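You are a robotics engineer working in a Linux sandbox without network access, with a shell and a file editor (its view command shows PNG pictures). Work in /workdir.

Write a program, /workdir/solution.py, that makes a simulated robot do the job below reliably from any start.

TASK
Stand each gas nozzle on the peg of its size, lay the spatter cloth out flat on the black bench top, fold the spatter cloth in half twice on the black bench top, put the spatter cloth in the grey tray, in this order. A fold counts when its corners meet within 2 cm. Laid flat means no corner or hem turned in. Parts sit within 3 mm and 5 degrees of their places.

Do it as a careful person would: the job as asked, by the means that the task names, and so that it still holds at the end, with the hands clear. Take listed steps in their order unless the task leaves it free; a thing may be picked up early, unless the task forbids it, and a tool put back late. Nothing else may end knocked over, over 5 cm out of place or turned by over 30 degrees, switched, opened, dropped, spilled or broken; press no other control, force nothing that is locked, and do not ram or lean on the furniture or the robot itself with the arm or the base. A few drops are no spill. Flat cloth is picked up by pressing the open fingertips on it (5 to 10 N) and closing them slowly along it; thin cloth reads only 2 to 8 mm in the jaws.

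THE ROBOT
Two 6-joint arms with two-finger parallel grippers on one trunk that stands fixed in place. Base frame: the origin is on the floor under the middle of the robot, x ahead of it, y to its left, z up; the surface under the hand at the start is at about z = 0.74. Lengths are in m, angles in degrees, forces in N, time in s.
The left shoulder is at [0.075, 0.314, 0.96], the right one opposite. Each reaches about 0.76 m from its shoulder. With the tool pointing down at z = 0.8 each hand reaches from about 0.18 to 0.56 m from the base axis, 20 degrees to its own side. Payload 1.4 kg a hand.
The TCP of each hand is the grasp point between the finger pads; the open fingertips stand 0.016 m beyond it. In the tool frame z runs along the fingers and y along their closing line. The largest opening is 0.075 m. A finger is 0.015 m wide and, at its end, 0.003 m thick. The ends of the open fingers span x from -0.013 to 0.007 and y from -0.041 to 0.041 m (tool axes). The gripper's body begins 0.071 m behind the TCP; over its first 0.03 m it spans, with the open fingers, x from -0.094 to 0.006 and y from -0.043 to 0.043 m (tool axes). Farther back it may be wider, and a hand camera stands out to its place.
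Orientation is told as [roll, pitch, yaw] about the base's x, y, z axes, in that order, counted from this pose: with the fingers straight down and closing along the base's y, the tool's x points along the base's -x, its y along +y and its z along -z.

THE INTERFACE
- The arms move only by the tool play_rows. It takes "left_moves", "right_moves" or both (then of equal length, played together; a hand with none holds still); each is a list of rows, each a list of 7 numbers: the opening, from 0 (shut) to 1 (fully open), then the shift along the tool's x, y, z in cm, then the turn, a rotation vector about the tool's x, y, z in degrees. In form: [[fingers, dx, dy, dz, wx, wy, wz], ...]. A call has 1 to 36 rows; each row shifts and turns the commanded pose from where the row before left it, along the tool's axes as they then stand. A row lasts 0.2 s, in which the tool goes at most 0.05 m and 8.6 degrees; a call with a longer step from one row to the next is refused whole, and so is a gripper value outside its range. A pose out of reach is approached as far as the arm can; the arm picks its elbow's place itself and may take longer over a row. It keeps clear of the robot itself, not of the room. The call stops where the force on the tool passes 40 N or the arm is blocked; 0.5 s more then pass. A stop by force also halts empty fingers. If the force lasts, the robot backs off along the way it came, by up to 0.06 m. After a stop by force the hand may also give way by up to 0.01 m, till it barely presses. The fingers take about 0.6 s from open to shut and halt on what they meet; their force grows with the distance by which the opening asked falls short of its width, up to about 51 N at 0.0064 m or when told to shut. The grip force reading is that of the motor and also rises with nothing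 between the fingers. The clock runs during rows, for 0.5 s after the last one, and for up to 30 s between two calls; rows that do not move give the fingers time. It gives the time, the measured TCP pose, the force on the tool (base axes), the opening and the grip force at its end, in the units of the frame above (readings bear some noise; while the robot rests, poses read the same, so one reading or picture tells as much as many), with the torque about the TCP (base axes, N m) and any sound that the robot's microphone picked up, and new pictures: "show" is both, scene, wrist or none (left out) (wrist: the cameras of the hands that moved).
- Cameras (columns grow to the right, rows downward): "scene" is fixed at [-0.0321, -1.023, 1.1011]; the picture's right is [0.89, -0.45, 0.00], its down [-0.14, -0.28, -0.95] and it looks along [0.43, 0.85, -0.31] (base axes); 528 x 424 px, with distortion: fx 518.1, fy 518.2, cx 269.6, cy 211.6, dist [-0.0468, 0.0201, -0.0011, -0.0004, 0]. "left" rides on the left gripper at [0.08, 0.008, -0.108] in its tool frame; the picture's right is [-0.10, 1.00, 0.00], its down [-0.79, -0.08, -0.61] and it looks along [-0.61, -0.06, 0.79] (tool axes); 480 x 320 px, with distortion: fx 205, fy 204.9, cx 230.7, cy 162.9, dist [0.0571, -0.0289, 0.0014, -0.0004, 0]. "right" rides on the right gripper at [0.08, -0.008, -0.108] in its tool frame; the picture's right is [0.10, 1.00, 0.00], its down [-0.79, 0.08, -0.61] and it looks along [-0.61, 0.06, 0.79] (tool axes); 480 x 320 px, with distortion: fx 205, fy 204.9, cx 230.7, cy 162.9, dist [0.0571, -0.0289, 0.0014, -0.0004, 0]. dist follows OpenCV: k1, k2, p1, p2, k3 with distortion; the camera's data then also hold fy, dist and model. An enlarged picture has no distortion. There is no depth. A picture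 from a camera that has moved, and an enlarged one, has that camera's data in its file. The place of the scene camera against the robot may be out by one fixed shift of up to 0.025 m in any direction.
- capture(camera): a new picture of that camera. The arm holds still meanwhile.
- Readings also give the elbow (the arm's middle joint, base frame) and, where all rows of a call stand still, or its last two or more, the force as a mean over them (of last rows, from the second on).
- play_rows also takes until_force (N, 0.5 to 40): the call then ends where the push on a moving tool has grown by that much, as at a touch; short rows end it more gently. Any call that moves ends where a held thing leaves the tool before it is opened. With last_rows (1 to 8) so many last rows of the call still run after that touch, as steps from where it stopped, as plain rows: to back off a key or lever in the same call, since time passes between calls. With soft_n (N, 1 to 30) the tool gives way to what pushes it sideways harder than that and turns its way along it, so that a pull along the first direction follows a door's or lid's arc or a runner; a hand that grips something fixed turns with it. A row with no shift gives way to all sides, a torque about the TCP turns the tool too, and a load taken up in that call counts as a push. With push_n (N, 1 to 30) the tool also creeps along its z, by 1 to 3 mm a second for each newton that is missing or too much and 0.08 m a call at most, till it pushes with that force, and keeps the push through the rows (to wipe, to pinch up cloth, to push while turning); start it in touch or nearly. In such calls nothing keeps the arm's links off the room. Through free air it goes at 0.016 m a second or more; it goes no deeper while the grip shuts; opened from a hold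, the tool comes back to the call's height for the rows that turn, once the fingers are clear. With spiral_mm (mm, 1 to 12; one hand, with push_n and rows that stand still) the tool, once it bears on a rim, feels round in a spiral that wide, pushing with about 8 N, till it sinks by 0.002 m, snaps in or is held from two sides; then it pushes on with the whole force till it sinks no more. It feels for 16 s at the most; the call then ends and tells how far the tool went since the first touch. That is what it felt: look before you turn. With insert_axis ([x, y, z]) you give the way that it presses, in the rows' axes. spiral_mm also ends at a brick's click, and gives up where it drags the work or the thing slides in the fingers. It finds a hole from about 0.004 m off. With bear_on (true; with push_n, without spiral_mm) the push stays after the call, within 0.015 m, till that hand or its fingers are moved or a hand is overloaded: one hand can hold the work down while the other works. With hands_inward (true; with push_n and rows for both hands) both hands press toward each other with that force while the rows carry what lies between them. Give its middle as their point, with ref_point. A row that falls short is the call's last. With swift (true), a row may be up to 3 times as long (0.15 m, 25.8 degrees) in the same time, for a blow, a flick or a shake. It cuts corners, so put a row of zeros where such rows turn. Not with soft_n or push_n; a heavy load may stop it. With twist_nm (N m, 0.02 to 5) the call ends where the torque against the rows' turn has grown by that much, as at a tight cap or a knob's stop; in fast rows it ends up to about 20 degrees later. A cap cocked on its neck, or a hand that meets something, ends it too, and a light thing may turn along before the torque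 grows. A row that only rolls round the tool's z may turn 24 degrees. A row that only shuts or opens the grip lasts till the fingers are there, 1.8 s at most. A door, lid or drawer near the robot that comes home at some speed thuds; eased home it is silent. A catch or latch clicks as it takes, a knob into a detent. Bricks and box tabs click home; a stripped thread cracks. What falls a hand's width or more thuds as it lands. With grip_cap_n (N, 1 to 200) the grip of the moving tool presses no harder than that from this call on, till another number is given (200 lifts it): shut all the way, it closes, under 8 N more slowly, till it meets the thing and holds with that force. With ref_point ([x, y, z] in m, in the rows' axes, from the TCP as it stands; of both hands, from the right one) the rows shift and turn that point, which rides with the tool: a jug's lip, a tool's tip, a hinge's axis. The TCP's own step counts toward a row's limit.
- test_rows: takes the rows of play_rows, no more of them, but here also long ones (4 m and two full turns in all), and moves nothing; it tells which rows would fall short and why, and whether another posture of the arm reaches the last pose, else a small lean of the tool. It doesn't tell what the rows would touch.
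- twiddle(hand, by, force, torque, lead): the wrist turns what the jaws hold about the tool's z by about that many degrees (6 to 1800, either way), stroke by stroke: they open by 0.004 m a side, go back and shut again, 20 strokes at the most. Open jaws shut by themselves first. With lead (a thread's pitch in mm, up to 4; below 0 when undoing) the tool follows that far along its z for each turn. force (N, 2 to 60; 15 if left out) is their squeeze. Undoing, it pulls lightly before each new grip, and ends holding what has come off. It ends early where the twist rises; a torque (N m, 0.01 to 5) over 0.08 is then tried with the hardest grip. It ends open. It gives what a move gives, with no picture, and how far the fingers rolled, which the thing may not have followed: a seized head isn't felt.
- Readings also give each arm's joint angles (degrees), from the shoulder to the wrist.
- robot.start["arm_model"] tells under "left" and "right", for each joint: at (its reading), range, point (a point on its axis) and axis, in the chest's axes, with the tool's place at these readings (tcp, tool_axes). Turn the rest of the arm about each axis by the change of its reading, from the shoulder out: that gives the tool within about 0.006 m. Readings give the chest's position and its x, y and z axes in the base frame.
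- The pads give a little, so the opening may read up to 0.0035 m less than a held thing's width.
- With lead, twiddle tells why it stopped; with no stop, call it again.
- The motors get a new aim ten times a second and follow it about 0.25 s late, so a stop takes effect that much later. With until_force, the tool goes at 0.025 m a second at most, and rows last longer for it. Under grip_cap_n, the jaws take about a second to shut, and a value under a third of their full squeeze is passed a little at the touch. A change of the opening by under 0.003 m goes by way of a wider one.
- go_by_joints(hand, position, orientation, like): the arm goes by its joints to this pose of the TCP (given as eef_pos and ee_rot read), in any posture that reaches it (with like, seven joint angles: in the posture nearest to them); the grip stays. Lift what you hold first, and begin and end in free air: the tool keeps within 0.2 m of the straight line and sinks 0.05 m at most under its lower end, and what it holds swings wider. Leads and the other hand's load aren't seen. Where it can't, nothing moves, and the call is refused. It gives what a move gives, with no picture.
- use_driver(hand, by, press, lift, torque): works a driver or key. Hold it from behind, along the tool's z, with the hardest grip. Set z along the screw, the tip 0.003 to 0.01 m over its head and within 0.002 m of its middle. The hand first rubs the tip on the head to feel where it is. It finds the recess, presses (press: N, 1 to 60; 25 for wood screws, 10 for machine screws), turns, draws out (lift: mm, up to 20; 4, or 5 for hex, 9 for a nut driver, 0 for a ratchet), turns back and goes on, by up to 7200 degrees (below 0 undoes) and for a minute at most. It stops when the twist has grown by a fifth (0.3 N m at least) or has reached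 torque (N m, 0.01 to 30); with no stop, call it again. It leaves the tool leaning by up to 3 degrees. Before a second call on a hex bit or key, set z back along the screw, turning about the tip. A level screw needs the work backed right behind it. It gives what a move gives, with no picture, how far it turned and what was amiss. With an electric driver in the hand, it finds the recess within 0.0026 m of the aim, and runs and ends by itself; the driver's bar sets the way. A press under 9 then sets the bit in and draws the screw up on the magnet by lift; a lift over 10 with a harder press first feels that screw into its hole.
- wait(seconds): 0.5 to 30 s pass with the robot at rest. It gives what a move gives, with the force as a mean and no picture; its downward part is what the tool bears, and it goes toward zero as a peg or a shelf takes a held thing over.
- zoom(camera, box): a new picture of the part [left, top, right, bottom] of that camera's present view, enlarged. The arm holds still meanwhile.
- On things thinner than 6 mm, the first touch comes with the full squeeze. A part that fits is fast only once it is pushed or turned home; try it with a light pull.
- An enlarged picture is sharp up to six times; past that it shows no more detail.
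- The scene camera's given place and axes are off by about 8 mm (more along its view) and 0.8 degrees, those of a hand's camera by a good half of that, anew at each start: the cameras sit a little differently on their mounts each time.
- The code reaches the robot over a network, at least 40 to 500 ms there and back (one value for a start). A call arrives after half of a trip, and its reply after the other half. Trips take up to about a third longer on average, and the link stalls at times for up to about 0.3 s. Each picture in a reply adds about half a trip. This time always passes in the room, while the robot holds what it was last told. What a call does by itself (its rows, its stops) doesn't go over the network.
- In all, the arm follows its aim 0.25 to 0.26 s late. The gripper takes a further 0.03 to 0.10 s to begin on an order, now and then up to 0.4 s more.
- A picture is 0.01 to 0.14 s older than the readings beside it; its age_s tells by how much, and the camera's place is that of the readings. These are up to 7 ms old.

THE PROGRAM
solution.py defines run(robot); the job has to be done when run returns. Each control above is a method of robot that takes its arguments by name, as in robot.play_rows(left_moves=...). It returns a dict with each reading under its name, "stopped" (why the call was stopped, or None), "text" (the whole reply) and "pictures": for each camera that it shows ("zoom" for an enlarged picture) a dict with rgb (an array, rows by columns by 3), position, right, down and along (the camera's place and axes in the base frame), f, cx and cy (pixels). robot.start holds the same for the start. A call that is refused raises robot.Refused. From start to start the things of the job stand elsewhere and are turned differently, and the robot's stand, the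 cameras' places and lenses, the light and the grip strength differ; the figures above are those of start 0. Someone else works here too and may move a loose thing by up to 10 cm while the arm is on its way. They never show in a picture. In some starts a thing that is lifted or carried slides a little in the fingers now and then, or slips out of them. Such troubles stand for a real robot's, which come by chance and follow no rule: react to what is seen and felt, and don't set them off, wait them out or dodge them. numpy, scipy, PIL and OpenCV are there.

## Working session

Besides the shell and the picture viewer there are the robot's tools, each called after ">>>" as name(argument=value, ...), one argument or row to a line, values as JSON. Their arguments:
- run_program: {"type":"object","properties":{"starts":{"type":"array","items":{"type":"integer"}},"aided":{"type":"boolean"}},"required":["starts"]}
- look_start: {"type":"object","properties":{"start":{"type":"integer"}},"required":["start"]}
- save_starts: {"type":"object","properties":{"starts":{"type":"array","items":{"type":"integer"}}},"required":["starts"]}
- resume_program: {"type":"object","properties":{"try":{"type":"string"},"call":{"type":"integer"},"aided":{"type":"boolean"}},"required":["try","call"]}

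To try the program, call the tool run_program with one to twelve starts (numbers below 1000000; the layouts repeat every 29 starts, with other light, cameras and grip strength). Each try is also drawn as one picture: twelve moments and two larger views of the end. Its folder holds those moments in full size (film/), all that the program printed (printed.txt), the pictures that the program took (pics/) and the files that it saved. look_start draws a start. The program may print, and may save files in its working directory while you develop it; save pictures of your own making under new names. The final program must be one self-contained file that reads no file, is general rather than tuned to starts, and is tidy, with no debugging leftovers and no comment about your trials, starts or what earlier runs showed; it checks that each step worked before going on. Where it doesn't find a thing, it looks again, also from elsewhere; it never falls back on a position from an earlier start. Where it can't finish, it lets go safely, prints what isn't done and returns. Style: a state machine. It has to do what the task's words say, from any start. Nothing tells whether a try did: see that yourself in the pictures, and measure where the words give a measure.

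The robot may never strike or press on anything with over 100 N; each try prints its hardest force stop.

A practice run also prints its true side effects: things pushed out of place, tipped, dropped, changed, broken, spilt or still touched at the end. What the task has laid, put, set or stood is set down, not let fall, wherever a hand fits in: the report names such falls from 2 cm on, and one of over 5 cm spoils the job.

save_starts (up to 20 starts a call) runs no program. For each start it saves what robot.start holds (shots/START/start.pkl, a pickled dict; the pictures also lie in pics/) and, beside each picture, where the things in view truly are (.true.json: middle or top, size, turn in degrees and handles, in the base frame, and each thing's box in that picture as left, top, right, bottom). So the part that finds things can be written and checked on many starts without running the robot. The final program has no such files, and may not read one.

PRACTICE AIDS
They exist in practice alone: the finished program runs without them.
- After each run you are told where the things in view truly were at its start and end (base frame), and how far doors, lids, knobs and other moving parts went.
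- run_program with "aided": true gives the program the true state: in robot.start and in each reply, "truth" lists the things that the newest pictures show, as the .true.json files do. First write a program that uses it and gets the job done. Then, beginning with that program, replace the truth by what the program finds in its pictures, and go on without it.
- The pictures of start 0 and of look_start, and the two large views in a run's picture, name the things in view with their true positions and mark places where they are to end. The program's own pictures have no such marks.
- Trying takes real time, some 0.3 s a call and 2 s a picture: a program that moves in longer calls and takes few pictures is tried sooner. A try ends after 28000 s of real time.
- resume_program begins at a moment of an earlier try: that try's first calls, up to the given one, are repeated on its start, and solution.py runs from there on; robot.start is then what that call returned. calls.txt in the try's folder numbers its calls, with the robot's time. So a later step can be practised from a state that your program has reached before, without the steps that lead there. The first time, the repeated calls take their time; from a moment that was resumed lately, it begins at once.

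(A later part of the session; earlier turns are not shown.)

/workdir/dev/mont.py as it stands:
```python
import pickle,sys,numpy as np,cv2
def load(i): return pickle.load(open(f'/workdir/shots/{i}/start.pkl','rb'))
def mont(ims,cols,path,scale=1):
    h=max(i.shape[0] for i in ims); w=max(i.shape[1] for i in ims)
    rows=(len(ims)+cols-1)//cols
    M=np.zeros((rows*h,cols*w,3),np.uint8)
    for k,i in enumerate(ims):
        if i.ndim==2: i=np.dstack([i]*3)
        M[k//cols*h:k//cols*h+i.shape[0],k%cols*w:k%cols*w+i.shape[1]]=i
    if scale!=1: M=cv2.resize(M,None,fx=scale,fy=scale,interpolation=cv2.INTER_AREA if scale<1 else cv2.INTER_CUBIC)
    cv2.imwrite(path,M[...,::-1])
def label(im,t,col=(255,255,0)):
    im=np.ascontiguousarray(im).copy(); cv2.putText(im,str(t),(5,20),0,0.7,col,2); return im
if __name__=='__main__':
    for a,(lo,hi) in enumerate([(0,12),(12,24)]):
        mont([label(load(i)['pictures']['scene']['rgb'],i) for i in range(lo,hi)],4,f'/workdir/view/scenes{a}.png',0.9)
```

```bash
cd /workdir; cat src/50_survey.py src/60_nozzles.py dev/y4.py dev/y15.py dev/ycl.py; cat dev/y.sh
```

```text
# ---------------------------------------------------------------- the survey

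class Survey:
    """Finds the peg strip and learns from it how the hands lie against their readings."""

    FIRST_LOOKS = [(0.33, 0.22, 75), (0.33, 0.40, -75), (0.33, 0.05, 75), (0.40, 0.30, 0),
                   (0.25, 0.45, 0), (0.30, -0.05, 0)]
    # along and across the strip, the camera's distance, the hand's yaw
    LEFT_LOOKS = [(0.0, 0.06, 0.3, 70), (-0.03, 0.08, 0.27, -75), (0.05, 0.0, 0.24, -10),
                  (-0.08, -0.02, 0.22, -40)]
    # the hand's place against the strip's near end, its height and its yaw
    RIGHT_LOOKS = [(0.08, -0.2, 0.93, 75), (0.02, -0.13, 0.86, 20), (0.12, -0.1, 0.88, 45),
                   (0.04, -0.17, 0.92, -30)]

    def __init__(self, left, right):
        self.left, self.right = left, right
        self.calibration, self.views = None, []

    @property
    def strip(self):
        return self.calibration.strip

    def make(self):
        self.right.park()
        self.views = [self.find_strip()]
        for x, y, distance, yaw in self.LEFT_LOOKS:
            self.take(self.left.look_at(self.strip.point(x, y), distance, yaw))
        self.left.park()
        for x, y, z, yaw in self.RIGHT_LOOKS:
            p = at(self.strip.point(-PLATE[0] / 2) + [x, y, 0], z)
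            self.take(self.right.look_from(p, yaw))
        return self.refine()

    def find_strip(self):
        for x, y, yaw in self.FIRST_LOOKS:
            view = self.left.look_from([x, y, 0.97], yaw)
            rough = spot_strip(view)
            if rough is None:
                continue
            ways = [Strip(*rough.pose[:2], rough.pose[2] + half) for half in (0, np.pi)]
            fit, strip = max(((way.search(view, (0.012, 0.04)), way) for way in ways),
                             key=lambda pair: pair[0].hits)
            if fit.share > 0.5 and fit.hits > 60:
                self.calibration = Calibration([self.left, self.right], strip)
                self.calibration.add(view, fit)
                return view
        raise Trouble('the peg strip is not to be seen')

    def take(self, view):
        if view is not None:
            self.views.append(view)
            self.learn(view, (0.008, 0.04))

    def learn(self, view, sigma):
        fit = self.strip.search(view.arm.placed(view), sigma)
        if fit.share > 0.5 and fit.hits > 40:
            self.calibration.add(view, fit)
            return True
        return False

    def refine(self):
        """Goes through all views again with the cameras' mounts measured."""
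        arms = [self.left, self.right]
        for arm in arms:
            arm.find_fingers([view for view in self.views if view.arm is arm])
        self.calibration = Calibration(arms, self.strip)
        found = [self.strip.search(view.arm.placed(view), (0.006, 0.02)) for view in self.views]
        good = [(view, fit) for view, fit in zip(self.views, found)
                if fit.share > 0.5 and fit.hits > 40]
        self.calibration.add_all(good)
        return all(sum(view.arm is arm for view, _ in good) >= 2 for arm in arms)


# ---------------------------------------------------------------- standing the nozzles

def nozzle_grasp(size, foot, R):
    """The TCP that holds the round foot of an upright nozzle just behind the fingertips."""
    height = nozzle_height(size) / 4 + 0.005 * length(R[:2, 2])
    return foot + UP * height - R[:, 2] * (TIP - 0.006)


def nozzle_opening(size, room):
    return 2 * (nozzle_radius(size) + room)


class NozzleWork:
    """Finds the nozzles and stands them on their pegs with one hand."""

    # along and across the strip, the hand's yaw
    LOOKS = [(-0.09, 0.15, 0), (0.07, 0.17, 60), (0.04, 0.15, -60), (-0.16, 0.26, 45),
             (0.0, 0.33, 60), (0.0, -0.08, -50), (-0.2, 0.02, 0)]
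    HOVER = 0.075

    def __init__(self, arm, strip, room):
        self.arm, self.strip, self.room = arm, strip, room
        self.loose, self.seated = {}, set()

    def search(self):
        """Looks round until every nozzle is accounted for."""
        self.loose = {}
        for x, y, yaw in self.LOOKS:
            view = self.arm.look_at(self.strip.point(x, y), 0.3, yaw)
            if view is None:
                continue
            self.room.add(view)
            clearance = self.room.clearances(low_things=False)
            for spot in brown_spots(view):
                known = any(length((spot - other.p)[:2]) < 0.025 for other in self.loose.values())
                if not known and not self.strip.covers(spot) and clearance([spot])[0] > -0.01:
                    nozzle = self.identify(spot)
                    if nozzle is not None and nozzle.size not in self.seated:
                        self.loose[nozzle.size] = nozzle
            if len(self.loose) + len(self.seated) == len(SIZES):
                break

    def identify(self, place, margin=0.04):
        """The nozzle that an enlarged picture shows near this place, or None."""
        view = self.arm.look([at(place, BENCH + 0.02)], margin)
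        spots = [spot for spot in brown_spots(view) if length((spot - place)[:2]) < 0.025]
        if not spots:
            return None
        nozzle = standing_nozzle(view, min(spots, key=lambda spot: length((spot - place)[:2])))
        return nozzle if nozzle.fits else None

    def best_yaw(self, size, foot, tilt, room, liked, clearance):
        """The yaw that keeps the hand clearest of other things there, with that clearance."""
        others = [(other.size, other.p) for other in self.loose.values() if other.size != size]
        others += [(other, self.strip.seat(other)) for other in self.seated]
        body = gripper_points(nozzle_opening(size, room))
        outward, options = heading(foot - self.arm.chain.shoulder), []
        for yaw in outward + np.arange(-100, 101, 10):
            R = pointing(yaw, tilt)
            points = body @ R.T + nozzle_grasp(size, foot, R)
            gaps = [0.012, (clearance(points) + 0.2 * (points[:, 2] - BENCH)).min() - 0.01]
            for other, p in others:
                beside = np.linalg.norm((points - p)[:, :2], axis=1) - nozzle_radius(other)
                gaps.append(np.maximum(beside, points[:, 2] - p[2] - nozzle_height(other)).min())
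            if foot[2] < BENCH + PLATE[2] / 2:
                beside = np.abs((points - self.strip.p) @ self.strip.R) - PLATE * [0.5, 0.5, 1]
                gaps.append(beside.max(1).min())
            options.append((min(gaps) - abs(yaw - liked) * 3e-5, yaw))
        for gap, yaw in sorted(options, reverse=True):
            R = pointing(yaw, tilt)
            p = nozzle_grasp(size, foot, R)
            if self.arm.reaches(p, R) and self.arm.reaches(p + UP * self.HOVER, R):
                return gap, yaw
        return -np.inf, outward

    def plan(self, nozzle):
        """The worth of the best way to move this nozzle, and the hand's axes at both ends."""
        clearance = self.room.clearances(low_things=False)
        seat, plans = self.strip.seat(nozzle.size), []
        for tilt in (0, 10, 20, 28, 35, 41, 46, 49):
            put_gap, put_yaw = self.best_yaw(nozzle.size, seat, tilt, 0.005, 0, clearance)
            if put_gap > -np.inf:
                gap, yaw = self.best_yaw(nozzle.size, nozzle.p, tilt, 0.008, put_yaw, clearance)
                plans.append((min(gap, put_gap, 0.008), pointing(yaw, tilt), pointing(put_yaw, tilt)))
                if plans[-1][0] >= 0.008:
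                    break
        return max(plans, key=lambda plan: plan[0])

    def choose(self):
        """The largest nozzle that can be taken freely, else the one with the most room."""
        options = []
        for size in sorted(self.loose, reverse=True):
            options.append((*self.plan(self.loose[size]), size))
            if options[-1][0] >= 0.008:
                break
        worth, take_R, put_R, size = max(options, key=lambda option: option[0])
        if worth < -0.01:
            raise Trouble('no nozzle can be taken')
        return size, take_R, put_R

    def take(self, size, R):
        """Picks the nozzle up; gives its foot and axis in the tool's axes."""
        arm, opening = self.arm, nozzle_opening(size, 0.008)
        nozzle = self.loose.pop(size)
        above = nozzle_grasp(size, nozzle.p, R) + UP * self.HOVER
        arm.travel(above, R, opening / FULL_OPENING, height=0.84)
        for height in (0.03, 0.0):
            nozzle = self.identify(nozzle.p, 0.03)
            if nozzle is None or nozzle.size != size:
                raise Trouble(f'the {size} mm nozzle is not where it was')
            goal = nozzle_grasp(size, nozzle.p, R) + UP * height
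            arm.move(goal + UP * 0.003, R, step=0.012, tries=1)
        arm.move(goal, R, step=0.005, within=0.002)
        p, R = arm.pose()
        arm.set_grip(0.0, grip_cap_n=self.GRIP)
        if abs(arm.width - 2 * nozzle_radius(size) + 0.001) > 0.003:
            self.release(size)
            raise Trouble(f'the {size} mm nozzle is not in the fingers')
        foot = R.T @ (nozzle.p - p) * [1, 0, 1]
        arm.move(p + UP * self.HOVER, R, step=0.02, tries=1)
        return foot, unit(R.T @ UP * [1, 0, 1])

    GRIP = 200

    def holds(self, size):
        if self.arm.width < 2 * nozzle_radius(size) - 0.008:
            raise Trouble(f'the {size} mm nozzle has slipped out')

    def aim(self, size, foot, axis):
        """The pose that seats the held nozzle, from pictures of the peg and of the fingers."""
        arm = self.arm
        view = arm.look()
        fit = self.strip.fit(view, (0.002, 0.008), (6, 4, 3, 2))
        change = fit.x if fit.share > 0.4 and fit.hits > 30 else np.zeros(6)
        back = turn(change[3:]).T
        top = self.strip.seat(size) + UP * PEG_HEIGHT
        top = view.p + back @ (top - view.p - change[:3])
        p, R = view.tool_p, view.tool_R
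        view = arm.look([p + R @ (foot + axis * 0.015)], 0.028)
        held = Nozzle(view, size, p + R @ foot, R @ axis, [0.001, 0.001, 0.003, 0.03, 0.03, 0.001],
                      (20, 12, 7, 4, 2.5))
        self.seen = fit, held, R.T @ (held.p - p) - foot
        if held.fits:
            foot, axis = R.T @ (held.p - p), R.T @ held.axis
        R = turn(np.cross(R @ axis, back @ UP)) @ R
        return top - UP * PEG_HEIGHT - R @ foot, R

    def put(self, size, R, foot, axis):
        arm = self.arm
        home = self.strip.seat(size) - R @ foot
        arm.travel(home + UP * 0.065, R, height=0.84)
        for _ in range(3):
            self.holds(size)
            arm.move(home + UP * (PEG_HEIGHT + 0.018), R, step=0.015, within=0.004, tries=2)
            self.holds(size)
            home, R = self.aim(size, foot, axis)
            if self.insert(home, R):
                self.release(size)
                return
        self.release(size)
        raise Trouble(f'the {size} mm nozzle does not go on its peg')

    def insert(self, home, R):
        """Lowers the nozzle over the peg; tells whether it went home."""
        arm = self.arm
        for height in (0.01, 0.005, 0.003, 0.003, 0.003, 0.003, 0.003):
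            arm.move(home + UP * (PEG_HEIGHT + height), R, step=0.005, tries=1)
            if height < 0.004 and length((arm.pose()[0] - home)[:2]) < 0.0007:
                break
        for height in (0.009, 0.0, -0.002):
            arm.move(home + UP * height, R, step=0.003, tries=1)
        if (arm.pose()[0] - home)[2] > 0.006:
            arm.play([[0.0, *STILL]] * 3, push_n=10, spiral_mm=4,
                     insert_axis=[float(value) for value in R.T @ -UP])
        return (arm.pose()[0] - home)[2] < 0.006

    def release(self, size):
        grip = nozzle_opening(size, 0.005) / FULL_OPENING
        p, R = self.arm.pose()
        self.arm.set_grip(grip * FULL_OPENING)
        self.arm.move(p + UP * 0.065, R, step=0.015, tries=1)

    def sits(self, size):
        """Whether an enlarged picture shows the right nozzle down on this peg."""
        seat = self.strip.seat(size)
        view = self.arm.look([seat + UP * 0.02], 0.035)
        nozzle = standing_nozzle(view, seat, seat[2], [size])
        self.sat = nozzle
        return nozzle.fits and length(nozzle.p - seat) < 0.006

    def move_one(self):
        size, take_R, put_R = self.choose()
        self.put(size, put_R, *self.take(size, take_R))
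        if not self.sits(size):
            raise Trouble(f'the {size} mm nozzle is not seen on its peg')
        self.seated.add(size)
SEED = 0
def creep(arm, v):
    R = arm.reading()[1]; arm.play([[0.0, *(R.T @ np.array(v) * 100), 0, 0, 0]])
NAMES = dict(zip(SIZES, 'ten thirteen sixteen nineteen twenty-two twenty-five'.split()))
def true_off(N, size):
    y.L.look(); T = y.spy.pics[-1]['truth']
    t = [t for t in T if t['name'].startswith(NAMES[size] + ' millimetre gas')]
    if not t: return None
    t = t[0]; c = np.array(t.get('centre', t.get('middle')))
    return m1(c - N.strip.seat(size) - UP * nozzle_height(size) / 2), t.get('tilt')
def insert(N, home, R, size, off):
    arm = y.L; top = home + UP * PEG_HEIGHT + off; n0 = y.spy.n
    E = lambda: top - arm.pose()[0]
    arm.move(top + UP * .01, R, step=.004, tries=1)
    for k in range(12):
        e = E(); dz = np.clip(e[2] + .0025, -.002, .001)
        if length(e[:2]) < .0007 and dz > -.001: break
        creep(arm, at(np.clip(.55 * e, -.002, .002), dz))
    log('   above', m1(-E()), true_off(N, size)); s = f'a{k}'
    z0, sent = arm.pose()[0][2], 0.0
    lag = lambda: arm.pose()[0][2] - z0 + sent
    for k in range(12):
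        creep(arm, at(.5 * E(), -.0015)); sent += .0015
        if lag() > .004 or E()[2] > .006: break
    t = true_off(N, size); log('   touch', m1(-E()), t, m1(lag())); s += f' e{m1(-E())} T{t}'
    if E()[2] < .006:
        zc = arm.pose()[0][2]
        pts = [np.zeros(2)] + [direction(a) * .0015 for a in range(0, 360, 60)] + [direction(a) * .003 for a in range(0, 360, 30)]
        for i, q in enumerate(pts):
            for _ in range(3):
                e = E()[:2] + q
                if length(e) < .0006 and _: break
                dz = -.001 if arm.value('ft_force')[2] < 3 else .0007 if arm.value('ft_force')[2] > 7 else 0
                creep(arm, at(np.clip(.7 * e, -.0015, .0015), dz))
                if arm.pose()[0][2] < zc - .003: break
            log('   pt', i, m1(q), m1(-E()), true_off(N, size) if size in (25, 13) else '')
            if arm.pose()[0][2] < zc - .003: break
        s += f' pt{i}'
    for k in range(8):
        z = arm.pose()[0][2]; creep(arm, [0, 0, -.003])
        if arm.value('ft_force')[2] > 8 and z - arm.pose()[0][2] < .001: break
    t = true_off(N, size); log('   end', m1(arm.pose()[0] - home), t)
    both(size, f't{round(np.degrees(np.arccos(-R[2,2])))}', s.replace(', ', ','), f'z{m1(arm.pose()[0] - home)[2]} Tz{t and t[0][2]} c{y.spy.n - n0}')
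    return (arm.pose()[0] - home)[2] < .007
def put(N, size, R, foot, axis):
    arm = N.arm; home = N.strip.seat(size) - R @ foot
    arm.travel(home + UP * 0.065, R, height=0.84)
    for k in range(2):
        N.holds(size)
        arm.move(home + UP * (PEG_HEIGHT + 0.018), R, step=0.012, within=0.004, tries=2); N.holds(size)
        home, R = N.aim(size, foot, axis)
        if insert(N, home, R, size, np.zeros(3)): break
    N.release(size)
def nozzles2(y):
    NozzleWork.put = put
    N = NozzleWork(y.L, y.strip, y.room); y.R.park(); N.search()
    for _ in range(7):
        if len(N.seated) == 6: break
        try:
            if not N.loose: N.search()
            if not N.loose: break
            N.move_one()
        except Trouble as t:
            both(f"#{y.spy.n}", 'TROUBLE', t); N.search()
    y.L.park()
def go(y):
    y.calibrate(); nozzles2(y)
exec(open('/workdir/dev/ycl.py').read())
STARTS = [1,2,3,5,6,9,10,14,16,17,20,21]
def ok2(k, lim=40): return max(length(a - b) for a in k for b in k) < lim / 1000
def second(W, c, side):
    end = W.turn_lengthways(c); k = K('turned'); both(f'#{y.spy.n} turned', gaps(k), round(end[1]))
    c = W.overview().corners(end[1]); log('  seen', mm([q.p for q in c])); way = direction(end[1]); A = np.array([way, across(way)])
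    def found(w, r, *a): k = K('far'); log('  far', [f and mm(f.p) for f in r], mm(k[1]), mm(k[2]))
    wrap(ClothWork, 'find_far_end', found)
    st = {}
    def step(h, r, *a, **kw):
        if 'k' in st:
            k = K('comb'); y.L.look([y.L.tips()], .09); len(h.arms) == 1 and h.arms[0] is y.L and y.R.look()
            log('  COMB', h.arms[0].name[0], cs([mm(A @ (q - st['k'][1])[:2]) + mm([q[2] - .74]) for q in k]), 'L', mm(A @ (y.L.tips() - st['k'][1])[:2]), mm(y.L.tips()[2] - .74))
    wrap(Hands, 'follow', step); wrap(Hands, 'set_down', step)
    def comb(w, *a): st['k'] = K('held'); [q.look([q.tips()], .06) for q in W.arms]; both(f'#{y.spy.n} held', y.pws[-1], y.ins)
    wrap(ClothWork, 'comb_out', before=comb)
    def ended(w, r, c, way): y.ins = cs([mm([(a.tips()[:2] - e.p) @ way, (e.p - a.tips()[:2]) @ across(way) * a.side]) for a, e in zip(w.arms, r)])
    wrap(ClothWork, 'take_end', ended)
    mid, yaw = W.fold_second(c); st.clear(); k = K('f2'); k[:, :2] = k[:, :2] @ A.T; both(f'#{y.spy.n} f2', gaps2(k))
    c = W.packet(mid).corners(yaw); log('  seen', mm(W.sides(c)))
    if not ok2(k, 70): return
    if not side:
        mid, yaw = W.turn_to_tray(c); k = K('t2'); both(f'#{y.spy.n} t2', gaps2(k))
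        c = W.packet(mid).corners(yaw); log('  seen', mm(W.sides(c)))
    W.put_in_tray(c, side); y.R.look(); y.R.park(); both(f'#{y.spy.n} tray', y.pws[-1], gaps2(K()))
def go(y):
    W = setup(y); i = STARTS.index(y.k)
    W.PACE = [.02, .048][i % 2]; side = i // 2 % 2
    W.COMB = [(.008, .014, .09), (.012, .011, .09), (.006, .011, .09)][i % 3]; both(W.PACE, W.COMB, side)
    c = flatten(W, 4); k = K()
    both('seen', cs(mm(W.sides(c) - [LONG, SHORT] * 2)), cs(mm([q.blunt for q in c])))
    if min(short(k)) < -25: return
    W.fold_first(c); k = K('f1'); both(f'#{y.spy.n} f1', gaps(k), 'imb', cs([v and round(v * 1000) for v in W.note]))
    c = W.overview().corners(); log('  seen', mm(W.sides(c)))
    second(W, c, side)
def tsides(k): return np.array([length((k[i] - k[i-3])[:2]) for i in range(4)])
def short(k): return mm(tsides(k) - [LONG, SHORT] * 2)
def tflat(k): return min(short(k)) > -10
def cs(v): return str(v).replace(', ', ',')
def gaps(k):
    d = lambda i, j: cs(mm(k[i, :2] - k[j, :2]))
    return f'{d(0,3)}{d(1,2)}'
def gaps2(k):
    d = lambda i, j: cs(mm(k[i, :2] - k[j, :2]))
    return f'max {max(mm([length(a-b) for a in k for b in k]))} 0-1{d(0,1)} 3-2{d(3,2)} 0-3{d(0,3)} 1-2{d(1,2)} z{cs(mm(k[:,2]-.74))}'
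def K(tag=''): return y.cloth(tag, log)
def pn(h, r, goals, *a, **k): y.pw = cs([m1(arm.width) for arm in h.arms]); y.pws.append(y.pw)
def setup(y):
    y.pws = []
    global both
    old = both
    def both(*a): (log if ' pinch' in str(a[0]) else old)(*a)
    wrap(Hands, 'pinch', pn)
    y.calibrate(); W = ClothWork(y.L, y.R, y.room); y.L.park(); W.find_tray()
    def carried(w, r, hands, legs, *a):
        if legs[-1][0][0][2] > .99:
            k = K('hang'); y.hang = k, [a.tips() for a in hands.arms], [round(np.degrees(np.arccos(-a.pose()[1][2, 2]))) for a in hands.arms]
            log('  hang', mm(y.hang[1]), y.hang[2])
    wrap(ClothWork, 'carry', carried)
    def letting(h, *a):
        for arm in h.arms: arm.look([arm.tips()], .06)
        y.held = K('held')
    wrap(Hands, 'let_go', before=letting)
    return W
def flatten(W, passes=4):
    for n in range(passes):
        O = W.overview(); c = O.corners()
        if n and tflat(k): return c
        y.pws.clear()
        try:
            W.lay_flat(O); k0 = K('laid'); h, t, tl = y.hang
            s = f"#{y.spy.n} {''.join(y.pws)} hang{cs(mm([t[0][2]-h[3,2], t[1][2]-h[2,2]]))} dx{cs(mm([h[3,0]-t[0][0], h[2,0]-t[1][0]]))} t{tl[0]} laid{cs(short(k0))}"
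            try: W.smooth()
            except Trouble as t: s += ' nosmooth'
            k = K('smoothed'); both(s, cs(short(k)), mm(y.spy.thing('spatter')['top_z'] - .74))
        except Trouble as t:
            both(f'#{y.spy.n} T', t); W.hands.let_go(); k = K()
    return W.overview().corners()
def second(W, c):
    W.turn_round(c); k = K('turned'); both(f'#{y.spy.n} turned', gaps(k), mm(k[0]), mm(k[2]))
    c = W.overview().corners(); log('  seen', mm(W.sides(c)))
    y.pws.clear(); W.fold_second(c); k = K('f2'); h = y.hang[0]
    both(f'#{y.spy.n} f2', y.pws, 'imb', cs([v and round(v * 1000) for v in W.note]), 'hangz', cs(mm(h[:, 2] - .74)), gaps2(k))
    c = W.packet(k[0, :2] - [.11, .08]).corners(); log('  seen', mm(W.sides(c)))
    W.put_in_tray(c); y.R.look(); y.R.park(); both(f'#{y.spy.n} tray', y.pws[-1], gaps2(K()))
#!/bin/bash
# y.sh experiment.py : lib + hook + ylib + experiment
cd /workdir; python - <<P > /tmp/model.py
import pickle; print('MODEL =',repr(pickle.load(open('shots/0/start.pkl','rb'))['arm_model']))
P
cat src/[1-8]*.py dev/hook.py /tmp/model.py dev/ylib.py $1 > solution.py; python -m py_compile solution.py
```

```bash
cd /workdir; cat src/25_cloth.py; cat dev/ylib.py dev/hook.py
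```

```text
# ---------------------------------------------------------------- the bench and the tray

class Room:
    """A map of what stands in the way on the bench: pale things, the tray and the strip."""

    GRID = Grid((0.05, -0.85), (1.0, 0.95), 0.005)

    def __init__(self, strip):
        self.strip, self.tray = strip, None
        self.pale, self.bare = np.zeros((2, *self.GRID.shape), bool)

    def add(self, view):
        lightness, plain = view.pale()
        lightness, seen = view.from_above(lightness, self.GRID, BENCH)
        plain = seen & (view.from_above(plain.astype(np.uint8), self.GRID, BENCH)[0] > 0)
        pale = (plain & (lightness > 0.5)).astype(np.uint8)
        things = np.zeros_like(pale)
        for contour in cv2.findContours(pale, cv2.RETR_EXTERNAL, cv2.CHAIN_APPROX_SIMPLE)[0]:
            if cv2.contourArea(contour) * self.GRID.step ** 2 > 0.003:
                cv2.fillConvexPoly(things, cv2.convexHull(contour), 1)
        self.pale |= things > 0
        self.bare |= plain & (things == 0) & (np.abs(lightness) < 0.3)

    def clearances(self, low_things=True):
        """A function that gives the distance of points from the things; negative inside."""
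        taken = (self.pale & ~self.bare).astype(np.uint8)
        taken = cv2.morphologyEx(taken, cv2.MORPH_OPEN, np.ones((3, 3)))
        taken = cv2.morphologyEx(taken, cv2.MORPH_CLOSE, np.ones((15, 15)))
        boxes = [rectangle(self.strip.p, np.degrees(self.strip.pose[2]), *PLATE[:2])]
        boxes += [self.tray.corners] if self.tray else []
        for box in boxes if low_things else []:
            cv2.fillConvexPoly(taken, self.GRID.cell(box)[:, ::-1].round().astype(np.int32), 1)
        distances = np.minimum(cv2.distanceTransform(1 - taken, cv2.DIST_L2, 5), 100)
        distances -= cv2.distanceTransform(taken, cv2.DIST_L2, 5)
        return lambda points: self.GRID.step * map_coordinates(
            distances, self.GRID.cell(points).T, order=1, mode='nearest')


class Tray:
    """The tray as a pale square; its way is the axis that points most to the right."""

    def __init__(self, view):
        lightness, plain = view.pale()
        votes = np.where(plain, np.clip(lightness * 4 - 0.8, -0.4, 1), 0)
        size, z = (TRAY_SIDE, TRAY_SIDE), BENCH + TRAY_HEIGHT
        grid = Grid(view.p[:2] - 0.6, view.p[:2] + 0.6, 0.008)
        _, place, yaw = best_box(view, votes, grid, z, size, range(-45, 45, 6))
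        grid = Grid(place - 0.24, place + 0.24, 0.003)
        match, self.p, yaw = best_box(view, votes, grid, z, size, np.arange(-6, 7, 1.5) + yaw)
        self.yaw = wrapped(yaw, 90)
        self.way = -across(direction(self.yaw))
        self.corners = rectangle(self.p, self.yaw, *size)
        self.match, self.found = match, match > 0.6


# ---------------------------------------------------------------- the cloth in the picture

def cloth_mask(view):
    orange = ((view.warmth > 0.14) & (view.redness > 0.28 * view.warmth)
              & (view.redness < 0.85 * view.warmth) & (view.hidden == 0))
    return cv2.morphologyEx(orange.astype(np.uint8), cv2.MORPH_OPEN, np.ones((3, 3)))


def cloth_patches(view, z):
    """The contours of all large pieces of cloth in the picture."""
    contours, _ = cv2.findContours(cloth_mask(view), cv2.RETR_EXTERNAL, cv2.CHAIN_APPROX_NONE)
    least = min(0.01 * view.hidden.size, (0.04 * view.f / (view.p[2] - z)) ** 2)
    return [contour[:, 0] for contour in contours if cv2.contourArea(contour) > least]


def cloth_edges(view, z=BENCH + 0.002):
    """Points of the cloth's outline that are really seen, on a level plane."""
    pixels = np.vstack(cloth_patches(view, z) + [np.zeros((0, 2), int)])
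    margin = 2 * int(2 + view.f / 80) + 1
    blind = cv2.dilate(view.hidden, np.ones((margin, margin)))
    blind[:3] = blind[-3:] = blind[:, :3] = blind[:, -3:] = 1
    return view.on_plane(pixels[blind[pixels[:, 1], pixels[:, 0]] == 0], z)[:, :2]


def fitted_line(points, way):
    """A point on the line through the points, and its direction as near as may be to the way."""
    line = cv2.fitLine(points.astype(np.float32), cv2.DIST_L1, 0, 1e-4, 1e-3).ravel().astype(float)
    return line[2:], line[:2] * np.sign(line[:2] @ way)


class Corner:
    """A corner of the cloth and the ways in which its two hems leave it."""

    def __init__(self, p, ways, blunt=0.0):
        self.p, self.ways, self.blunt = p, ways, blunt

    @property
    def angle(self):
        return float(np.degrees(np.arccos(np.clip(self.ways[0] @ self.ways[1], -1, 1))))

    def inside(self, first, second):
        """The place so far along the first hem and so far along the second."""
        return self.p + self.ways[0] * first + self.ways[1] * second

    def on_outline(self, edges, within=0.04, span=(0.006, 0.05)):
        """This corner as these outline points show it, or None."""
        near = edges[np.linalg.norm(edges - self.p, axis=1) < within + span[1]]
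        if len(near) < 10:
            return None
        tip = near[np.argmin(near @ (self.ways[0] + self.ways[1]))]
        offsets = edges - tip
        distances = np.linalg.norm(offsets, axis=1)
        lines = []
        for way, other in (self.ways, self.ways[::-1]):
            hem = edges[(distances > span[0]) & (distances < span[1])
                        & (offsets @ way > offsets @ other)]
            if len(hem) < 5 or np.ptp(hem @ way) < 0.012:
                return None
            lines.append(fitted_line(hem, way))
        corner = Corner(tip, [way for _, way in lines])
        if length(tip - self.p) > within or not 50 < corner.angle < 130:
            return None
        normals = np.array([across(way) for _, way in lines])
        crossing = np.linalg.solve(normals, [across(way) @ point for point, way in lines])
        corner.blunt = float(np.linalg.norm(near - crossing, axis=1).min())
        corner.p = crossing if corner.blunt < 0.006 else tip
        return corner

    def on_cloth(self, view, within=0.05):
        """This corner where it lies on top of other cloth, found by its hems' shadows, or None."""
        grid = Grid(self.p - 0.12, self.p + 0.12, 0.001)
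        inner = cv2.erode(cloth_mask(view), np.ones((9, 9))).astype(np.float32)
        light, seen = view.from_above(view.light, grid, BENCH + 0.004)
        inner = view.from_above(inner, grid, BENCH + 0.004)[0] * seen
        around = (cv2.GaussianBlur(light * inner, (0, 0), 4)
                  / (cv2.GaussianBlur(inner, (0, 0), 4) + 1e-3))
        dark = (around - cv2.GaussianBlur(light, (0, 0), 0.8)) * (inner > 0.99)
        dark = np.clip(dark / np.sqrt((dark ** 2).sum() / (inner.sum() + 1) + 1e-12), -1.0, 1.0)
        steps = np.arange(-within, within, grid.step)
        places = self.p + np.stack(np.meshgrid(steps, steps), -1).reshape(-1, 2)
        scores, ways = [], []
        for way in self.ways:
            trials = [direction(heading(way) + off) for off in range(-18, 19, 2)]
            lines = np.array([map_coordinates(
                dark, grid.cell(places[:, None] + np.linspace(0.002, 0.06, 30)[:, None] * trial).T,
                order=1).mean(0) for trial in trials])
            scores.append(lines.max(0))
            ways.append(np.array(trials)[lines.argmax(0)])
        best = np.argmax(np.sqrt(np.maximum(scores, 0)).sum(0))
        corner = Corner(places[best], [way[best] for way in ways])
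        corner.score = [score[best] for score in scores]
        return corner if min(corner.score) > 0.2 else None


class Outline:
    """The cloth's outline on the bench, from views of one camera."""

    GRID = Grid((0.05, -0.85), (0.95, 0.6), 0.002)

    def __init__(self, views, z=BENCH + 0.002):
        cloth, seen = np.zeros((2, *self.GRID.shape), bool)
        for view in views:
            mask = np.zeros_like(view.hidden)
            cv2.drawContours(mask, [patch[:, None] for patch in cloth_patches(view, z)], -1, 1, -1)
            mask, shown = view.from_above(mask, self.GRID, z)
            cloth |= shown & (mask > 0)
            seen |= shown
        _, labels, boxes, _ = cv2.connectedComponentsWithStats(
            cv2.dilate(cloth.astype(np.uint8), np.ones((25, 25))))
        self.found = len(boxes) > 1
        if not self.found:
            return
        cloth &= labels == 1 + boxes[1:, 4].argmax()
        points = self.GRID.place(np.argwhere(cloth)).astype(np.float32)
        self.hull = cv2.convexHull(points)[:, 0].astype(float)
        self.area = cv2.contourArea(self.hull.astype(np.float32))
        edges = np.vstack([cloth_edges(view, z) for view in views])
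        low, high = self.hull.min(0) - 0.01, self.hull.max(0) + 0.01
        self.edges = edges[((edges > low) & (edges < high)).all(1)]
        blind = cv2.dilate((~seen).astype(np.uint8), np.ones((7, 7)))
        self.whole = not blind[tuple(self.GRID.cell(self.polygon()).round().astype(int).T)].any()

    def polygon(self):
        return cv2.approxPolyDP(self.hull.astype(np.float32), 0.012, True)[:, 0].astype(float)

    def corners(self, yaw=0.0):
        """Near left, near right, far right and far left corner as seen along about this yaw."""
        middle, size, angle = cv2.minAreaRect(self.hull.astype(np.float32))
        quarters = round((yaw - angle) / 90)
        box = rectangle(middle, angle + 90 * quarters, *(size[::-1] if quarters % 2 else size))
        corners = []
        for k, (sideways, lengthways) in enumerate([(1, 3), (0, 2), (3, 1), (2, 0)]):
            guess = Corner(box[k], [unit(box[sideways] - box[k]), unit(box[lengthways] - box[k])])
            corner = guess.on_outline(self.edges, 0.07, (0.025, 0.09))
            if corner is None:
                guess.blunt = float(np.linalg.norm(self.hull - guess.p, axis=1).min())
            corners.append(corner or guess)
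        return corners

    def long_hem(self):
        """The best square corner, and where the other end of its long hem lies if turned in."""
        polygon, options = self.polygon(), []
        for k, vertex in enumerate(polygon):
            ways = [unit(polygon[(k + step) % len(polygon)] - vertex) for step in (1, -1)]
            for guess in (Corner(vertex, ways), Corner(vertex, ways[::-1])):
                corner = guess.on_outline(self.edges, 0.03, (0.01, 0.14))
                if corner is not None:
                    opposite = np.linalg.norm(self.hull - corner.inside(LONG, SHORT), axis=1).min()
                    options.append((abs(corner.angle - 90) / 200 + opposite, corner))
        if not options:
            return None
        free = min(options, key=lambda option: option[0])[1]
        inward = across(free.ways[0]) * np.sign(across(free.ways[0]) @ free.ways[1])
        along, deep = ((self.edges - free.p) @ way for way in (free.ways[0], inward))
        hem_end = along[np.abs(deep) < 0.01].max()
        crease = self.edges[(deep > 0.015) & (deep < 0.15) & (along > hem_end - 0.03)]
        if len(crease) < 5:
            return None
        origin, way = fitted_line(crease, inward)
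        ways = [mirrored(hem, np.zeros(2), way) for hem in (-free.ways[0], inward)]
        return free, Corner(mirrored(free.inside(LONG, 0), origin, way), ways)

import glob, re
def mm(v): return (np.array(v, float) * 1000).round().astype(int).tolist()
def m1(v): return (np.array(v, float) * 1000).round(1).tolist()
def wrap(cls, name, after=None, before=None):
    f = getattr(cls, name)
    def g(self, *a, **k):
        if before: before(self, *a, **k)
        r = f(self, *a, **k)
        if after: after(self, r, *a, **k)
        return r
    setattr(cls, name, g)
class Y:
    def __init__(s, robot):
        s.spy = Spy(robot); s.link = Link(s.spy)
        s.L, s.R = Arm(s.link, 'left'), Arm(s.link, 'right')
        s.k = int(re.findall(r'start(\d+)', os.getcwd())[-1])
    def calibrate(s):
        old = sorted(glob.glob(f'/workdir/runs/*_start{s.k}/cal.pkl'))
        if old:
            s.L.offsets, s.L.shift, s.R.offsets, s.R.shift, pose = pickle.load(open(old[-1], 'rb')); s.strip = Strip(*pose)
        else:
            v = Survey(s.L, s.R); v.make(); s.strip = v.strip
            pickle.dump((s.L.offsets, s.L.shift, s.R.offsets, s.R.shift, s.strip.pose), open('cal.pkl', 'wb'))
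        s.room = Room(s.strip)
    def cloth(s, tag='', say=both):
        s.link.picture('scene'); c = s.spy.thing('spatter'); k = np.array(c['own_corners'])
        d = lambda i, j: mm(k[i, :2] - k[j, :2])
        if tag.startswith('f1'): t = f'gaps {d(0,3)} {d(1,2)}'
        elif tag.startswith('f2'): t = f'max {max(mm([length(a-b) for a in k for b in k]))} 0-1 {d(0,1)} 3-2 {d(3,2)} 0-3 {d(0,3)} 1-2 {d(1,2)}'
        else: t = f'sides {mm([length(k[i] - k[i-3]) for i in range(4)])} c0 {mm(k[0]-[0,0,.74])}'
        say(f'#{s.spy.n}', tag, t, c['lies_open'], mm(c['top_z'] - .74)); log('   corners', mm(k))
        return k
def run(robot):
    global y
    y = Y(robot)
    try: go(y)
    except Trouble as t: both(f'#{y.spy.n} TROUBLE', t); log(traceback.format_exc())
    except Exception: both(traceback.format_exc()[-900:])
    y.spy.save(); both('real', round(time.time() - T0))
def pinch_note(h, r, goals, *a, **k):
    both(f'#{y.spy.n} pinch', [(arm.name[0], m1(arm.width)) for arm in h.arms])
    log('   tips off', [mm(arm.tips() - at(g[0], BENCH)) for arm, g in zip(h.arms, goals)])
wrap(Hands, 'pinch', pinch_note)
def nozzles(y):
    N = NozzleWork(y.L, y.strip, y.room); y.R.park(); st = {}
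    def chosen(n, r): st['n'] = y.spy.n; st['t'] = f"{r[0]} t{round(np.degrees(np.arccos(-r[1][2,2])))} y{round(heading(rolling_axis(r[1])))},{round(heading(rolling_axis(r[2])))}"
    wrap(NozzleWork, 'choose', chosen)
    def aimed(n, r, size, *a): f, h, d = n.seen; st['t'] += f" w{m1(y.L.width - 2 * nozzle_radius(size))} cam{mm(f.x[:3])} {f.share:.1f} in{m1(d)} {h.share:.1f}"
    wrap(NozzleWork, 'aim', aimed)
    def inserted(n, r, home, R): st['t'] += f" end{m1(y.L.pose()[0] - home)} F{y.L.value('ft_force')[2]} c{y.spy.n - st['m']}"
    wrap(NozzleWork, 'insert', inserted, lambda *a: st.update(m=y.spy.n))
    N.search(); both('found', sorted(N.loose), y.spy.n)
    for _ in range(8):
        if len(N.seated) == 6: break
        try:
            if not N.loose: N.search()
            if not N.loose: break
            N.move_one(); both(f"#{st['n']}", st['t'], f'{N.sat.share:.1f}')
        except Trouble as t:
            both(f"#{st['n']}", st['t'], 'TROUBLE', t); N.search()
    y.L.park()
def cloth(y, upto=9):
    W = ClothWork(y.L, y.R, y.room); y.L.park(); W.find_tray()
    for k in range(4):
        O = W.overview(); c = O.corners()
        if k: both('  seen', mm(W.sides(c)), mm([q.blunt for q in c]), W.is_flat(O))
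        if W.is_flat(O) or k == 3: break
        W.lay_flat(O); y.cloth('laid')
    if upto < 1 or O.area < .9 * LONG * SHORT: return
    W.fold(c, W.FIRST_FOLD, SHORT, False); y.cloth('f1'); both('  used', mm(W.note['used']), 'moved', mm(np.subtract(W.note['far2'], W.note['far'])))
    c = W.overview().corners(); both('  seen', mm(W.sides(c)))
    if upto < 2: return
    W.turn_round(c); y.cloth('f1 turned')
    c = W.overview().corners(); both('  seen', mm(W.sides(c)), mm(c[0].p), mm(c[3].p))
    W.fold(c, W.SECOND_FOLD, LONG, True); y.cloth('f2'); both('  moved', mm(np.subtract(W.note['far2'], W.note['far'])))
    c = W.packet(); both('  seen', mm(W.sides(c)))
    if W.line_up(c): y.cloth('f2 slid'); c = W.packet()
    W.put_in_tray(c); y.R.look(); y.R.park(); y.cloth('f2 tray')


# ================================================================ dev hook
import pickle, time, sys, traceback, os
np.set_printoptions(precision=4, suppress=True, linewidth=200)
LOG = open('log.txt', 'w', buffering=1)
T0 = time.time()
MODEL = None
def log(*a): print(*a, file=LOG)
def both(*a): log(*a); print(*a, flush=True)
class Spy:
    def __init__(s, robot):
        s.robot, s.Refused = robot, robot.Refused
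        s.start = dict(robot.start); s.n = 0; s.pics = []; s.last = s.start
        s.truth = {}; s.note(s.start)
        if 'arm_model' not in s.start:
            s.start['arm_model'] = MODEL
    def note(s, r):
        for t in r.get('truth') or []:
            s.truth[t['name'] + (' floor' if t['name'] == 'grey tray' and 'top' in t else '')] = t
    def thing(s, n):
        for k, t in s.truth.items():
            if k.startswith(n): return t
    def __getattr__(s, name):
        f = getattr(s.robot, name)
        def call(**kw):
            r = f(**kw); s.n += 1; s.note(r)
            if 'time_s' in r: s.last = r
            opt = {k: (len(v) if k.endswith('moves') else v) for k, v in kw.items()}
            txt = ''
            if name in ('play_rows', 'wait', 'go_by_joints'):
                for h in ('left', 'right'):
                    if h + '_moves' in kw or name == 'wait' or kw.get('hand') == h:
                        txt += f" | {h[0]} {r[h+'_eef_pos']} {r[h+'_ee_rot']} F{r[h+'_ft_force']} w{r[h+'_gripper_width']} {r[h+'_finger_force']}"
                x = {k: v for k, v in r.items() if not k.startswith(('left_', 'right_', 'chest', 'time_s', 'text', 'truth', 'pictures')) and v and 'joints allow' not in k}
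                if x: txt += f' {x}'
            log(f"#{s.n} t={s.last.get('time_s')} {name} {opt}{txt}")
            for cam, p in (r.get('pictures') or {}).items():
                s.pics.append(dict(p, n=s.n, cam=kw.get('camera', cam), box=kw.get('box'), truth=r.get('truth'),
                                   state={k: v for k, v in s.last.items() if k not in ('pictures', 'text', 'arm_model', 'truth')}))
            return r
        return call
    def save(s):
        pickle.dump(s.pics, open('log.pkl', 'wb'))
def draw_strip(view, strip, name):
    im = cv2.resize(view.rgb, None, fx=2, fy=2, interpolation=cv2.INTER_CUBIC)
    for body in [PLATE_BODY] + PEG_HEADS:
        pts, _ = outline(view, body, view.R.T @ strip.R, view.R.T @ (strip.p - view.p), 4)
        if len(pts):
            for u in view.pixels(pts @ strip.R.T + strip.p): cv2.circle(im, tuple(int(a) for a in np.clip(u * 2 + .5, -9, 9999)), 1, (255, 0, 255), -1)
    im[cv2.resize(view.hidden, None, fx=2, fy=2) > 0] //= 2
    cv2.imwrite(name, im[..., ::-1])
```

```bash
cd /workdir; for s in 2 9 6 5; do echo == $s; grep -E "COMB|held|  far|f2" runs/069_start$s/log.txt | grep -v "^#.*t=" | tail -22 | cut -c1-150; done; cat dev/pk.py | head -30
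```

```text
== 2
#35 held sides [361, 331, 440, 261] c0 [291, 151, 2] 0.9 29
#83 held sides [361, 336, 438, 321] c0 [236, 166, 11] 0.91 30
#135 held sides [440, 8, 439, 8] c0 [436, 214, 1] 0.51 30
  far [[539, 46], [484, -141]] [540, 40, 741] [540, 55, 741]
  far [[542, 44], [483, -144]] [540, 40, 741] [540, 55, 741]
#191 held sides [39, 14, 40, 6] c0 [506, 48, 21] 0.22 54
#193 held [7.6,3.3] [[38,23],[39,26]]
  COMB l [[-25,-14,19],[1,0,1],[-8,11,4],[-27,-10,24]] L [-23, -27] 20
  COMB r [[-25,-14,18],[1,0,1],[-8,11,4],[-27,-10,24]] L [-22, -27] 19
  COMB r [[-26,-13,18],[1,0,1],[-8,11,4],[-27,-10,23]] L [-22, -27] 19
  COMB r [[-26,-13,18],[1,0,1],[-8,11,4],[-27,-10,23]] L [-22, -27] 19
  COMB r [[-26,-13,18],[1,0,1],[-8,11,4],[-27,-10,23]] L [-22, -27] 19
  COMB r [[-26,-13,18],[1,0,1],[-8,11,4],[-27,-10,23]] L [-22, -27] 19
  COMB l [[-11,-12,7],[1,0,1],[-7,12,2],[-11,-12,11]] L [-4, -23] 8
  COMB l [[7,-5,7],[3,0,1],[-6,12,1],[6,-5,10]] L [14, -17] 8
  COMB l [[35,-3,5],[25,1,0],[17,13,1],[34,-3,8]] L [42, -13] 7
  COMB l [[24,-1,67],[24,1,1],[16,14,1],[24,-1,70]] L [32, -11] 71
  COMB r [[26,-2,64],[24,1,1],[16,14,1],[25,-3,69]] L [31, -13] 69
#234 f2 max 71 0-1 [0, -3] 3-2 [-2, -19] 0-3 [1, 1] 1-2 [-1, -15] 0.24 89
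#234 f2 max 71 0-1[2,-2] 3-2[9,-17] 0-3[0,1] 1-2[8,-13] z[64,1,1,69]
== 9
#37 held sides [358, 317, 436, 245] c0 [336, 195, 9] 0.84 38
#81 held sides [347, 326, 435, 308] c0 [301, 201, 1] 0.89 31
#134 held sides [436, 9, 438, 10] c0 [445, 265, 4] 0.53 27
  far [[592, 87], [577, -105]] [581, 86, 741] [590, 89, 743]
  far [[593, 83], [572, -105]] [581, 86, 741] [590, 89, 743]
#194 held sides [37, 10, 67, 33] c0 [552, 84, 25] 0.25 58
#196 held [3.6,4.4] [[39,19],[42,27]]
  COMB l [[-27,-7,13],[0,0,1],[8,5,4],[-30,-4,46]] L [-23, -25] 12
  COMB r [[-27,-7,13],[0,0,1],[8,5,5],[-30,-4,46]] L [-23, -25] 12
  COMB r [[-27,-7,13],[0,0,1],[8,5,5],[-30,-4,45]] L [-23, -25] 12
  COMB r [[-27,-7,13],[0,0,1],[8,5,5],[-30,-4,45]] L [-23, -25] 12
  COMB r [[-27,-7,13],[0,0,1],[8,5,5],[-30,-4,45]] L [-23, -25] 12
  COMB r [[-27,-7,13],[0,0,1],[8,5,5],[-30,-4,45]] L [-23, -25] 11
  COMB l [[-18,-6,6],[3,0,1],[13,3,3],[-22,-3,42]] L [-12, -25] 10
  COMB l [[24,-5,2],[14,-12,1],[26,-11,1],[15,-2,40]] L [29, -22] 8
  COMB l [[51,-6,3],[37,-14,0],[48,-13,1],[41,-6,36]] L [55, -23] 6
  COMB l [[41,-1,64],[37,-12,1],[47,-9,3],[34,-1,98]] L [48, -18] 70
  COMB r [[46,-2,73],[45,-12,1],[55,-10,3],[40,-22,98]] L [52, -19] 71
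#237 f2 max 98 0-1 [3, 10] 3-2 [-18, -10] 0-3 [10, 19] 1-2 [-11, -1] 0.27 98
#237 f2 max 98 0-1[1,10] 3-2[-16,-13] 0-3[7,20] 1-2[-11,-3] z[73,1,3,98]
== 6
#38 held sides [370, 331, 440, 253] c0 [350, 209, 3] 0.9 32
#74 held sides [376, 336, 439, 350] c0 [252, 202, 1] 0.95 19
#93 held sides [366, 330, 439, 336] c0 [286, 210, 11] 0.94 28
#144 held sides [439, 10, 439, 11] c0 [450, 262, 1] 0.52 27
  far [[582, 103], [588, -82]] [574, 109, 741] [580, 116, 743]
  far [[582, 111], [578, -61]] [574, 109, 741] [580, 116, 743]
#198 held sides [37, 9, 60, 26] c0 [545, 100, 23] 0.23 49
#200 held [2.6,5.9] [[37,20],[43,30]]
  COMB l [[-22,-15,14],[-1,0,1],[4,8,3],[-21,-19,40]] L [-21, -25] 15
  COMB r [[-22,-15,13],[-3,0,1],[2,8,3],[-21,-19,39]] L [-21, -25] 14
  COMB r [[-22,-15,13],[-3,0,1],[2,8,3],[-21,-19,39]] L [-21, -25] 14
  COMB r [[-22,-15,13],[-3,0,1],[2,8,3],[-21,-19,39]] L [-21, -25] 14
  COMB r [[-22,-15,13],[-3,0,1],[2,8,3],[-21,-19,39]] L [-21, -24] 14
  COMB r [[-23,-15,13],[-3,0,1],[1,9,3],[-22,-18,39]] L [-21, -24] 14
  COMB l [[-5,-20,8],[-3,0,1],[0,9,4],[0,-10,37]] L [1, -21] 10
  COMB l [[22,-15,3],[-3,0,1],[2,8,1],[28,-17,35]] L [27, -15] 4
  COMB l [[48,-8,5],[-3,0,1],[1,9,3],[61,5,3]] L [64, -9] 7
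  COMB l [[48,-8,5],[-3,0,1],[1,9,3],[61,5,3]] L [63, -9] 90
  COMB r [[49,-8,5],[-3,0,1],[1,9,3],[61,5,4]] L [63, -9] 91
#241 f2 max 64 0-1 [50, -17] 3-2 [58, -15] 0-3 [-14, -10] 1-2 [-6, -8] 0.28 26
#241 f2 max 64 0-1[52,-8] 3-2[60,-5] 0-3[-12,-12] 1-2[-5,-9] z[5,1,3,4]
== 5
#282 held sides [398, 343, 437, 335] c0 [225, 140, -31] 0.96 18
#321 held sides [434, 17, 436, 57] c0 [461, 189, 3] 0.51 28
  far [[570, 50], [579, -103]] [572, 64, 741] [570, 47, 744]
  far [[570, 59], [576, -124]] [571, 65, 741] [569, 48, 744]
#389 held sides [50, 17, 72, 49] c0 [533, 46, 27] 0.22 59
#391 held [2.3,3.0] [[37,23],[41,26]]
  COMB l [[-29,-27,21],[-1,-1,1],[3,-18,4],[-2,-66,29]] L [-25, -39] 17
  COMB r [[-29,-27,21],[-1,-1,1],[2,-18,4],[10,-56,4]] L [-25, -39] 17
  COMB r [[-29,-27,20],[-1,-1,1],[2,-18,4],[10,-56,4]] L [-25, -38] 16
  COMB r [[-29,-27,20],[-1,-1,1],[3,-18,4],[11,-56,4]] L [-25, -38] 16
  COMB r [[-29,-27,20],[-1,-1,1],[3,-18,4],[11,-56,4]] L [-25, -38] 16
  COMB r [[-29,-26,20],[-2,-1,1],[2,-18,3],[11,-56,4]] L [-25, -38] 16
  COMB l [[-4,-23,4],[-2,-1,1],[2,-17,3],[11,-56,4]] L [-5, -32] 14
  COMB l [[-4,-23,4],[-2,-1,1],[2,-17,3],[11,-56,4]] L [23, -22] 12
  COMB l [[-4,-23,4],[-2,-1,1],[2,-17,3],[11,-56,4]] L [56, -12] 7
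  COMB l [[-4,-23,4],[-2,-1,1],[2,-17,3],[11,-56,4]] L [55, -11] 87
  COMB r [[-4,-23,5],[-2,-1,1],[2,-17,3],[11,-56,4]] L [55, -11] 87
#432 f2 max 56 0-1 [-8, -20] 3-2 [-1, -40] 0-3 [-6, 36] 1-2 [1, 16] 0.24 59
#432 f2 max 56 0-1[-3,-21] 3-2[9,-39] 0-3[-15,33] 1-2[-3,16] z[5,1,3,4]
#446 held sides [11, 13, 41, 47] c0 [565, 52, 3] 0.21 56
#459 held sides [10, 12, 38, 46] c0 [562, 60, 3] 0.21 59
#471 held sides [9, 11, 38, 46] c0 [551, 74, 3] 0.21 61
#!/usr/bin/env python3
# pk.py out cols scale run:idx,idx,... (indices into log.pkl pictures, negative ok; 'all' or a:b)
import sys,pickle,cv2,glob
sys.path.insert(0,'/workdir/dev')
from mont import mont,label
out,cols,sc=sys.argv[1],int(sys.argv[2]),float(sys.argv[3]); ims=[]
for a in sys.argv[4:]:
    run,sel=a.split('=')
    P=pickle.load(open(f'/workdir/runs/{run}/log.pkl','rb'))
    if ':' in sel: lo,hi=sel.split(':'); S=P[int(lo or 0):int(hi) if hi else None]
    elif sel[0]=='#': S=[p for p in P if p['n'] in map(int,sel[1:].split(','))]
    else: S=[P[int(i)] for i in sel.split(',')]
    for p in S:
        im=p['rgb']
        if im.shape[0]!=320: im=cv2.resize(im,(int(im.shape[1]*320/im.shape[0]),320),interpolation=cv2.INTER_AREA)
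        ims.append(label(im.copy(),f"{run.split('start')[-1]} #{p['n']} {p['cam'][0]}"))
mont(ims,cols,f'/workdir/view/{out}.png',sc)
```

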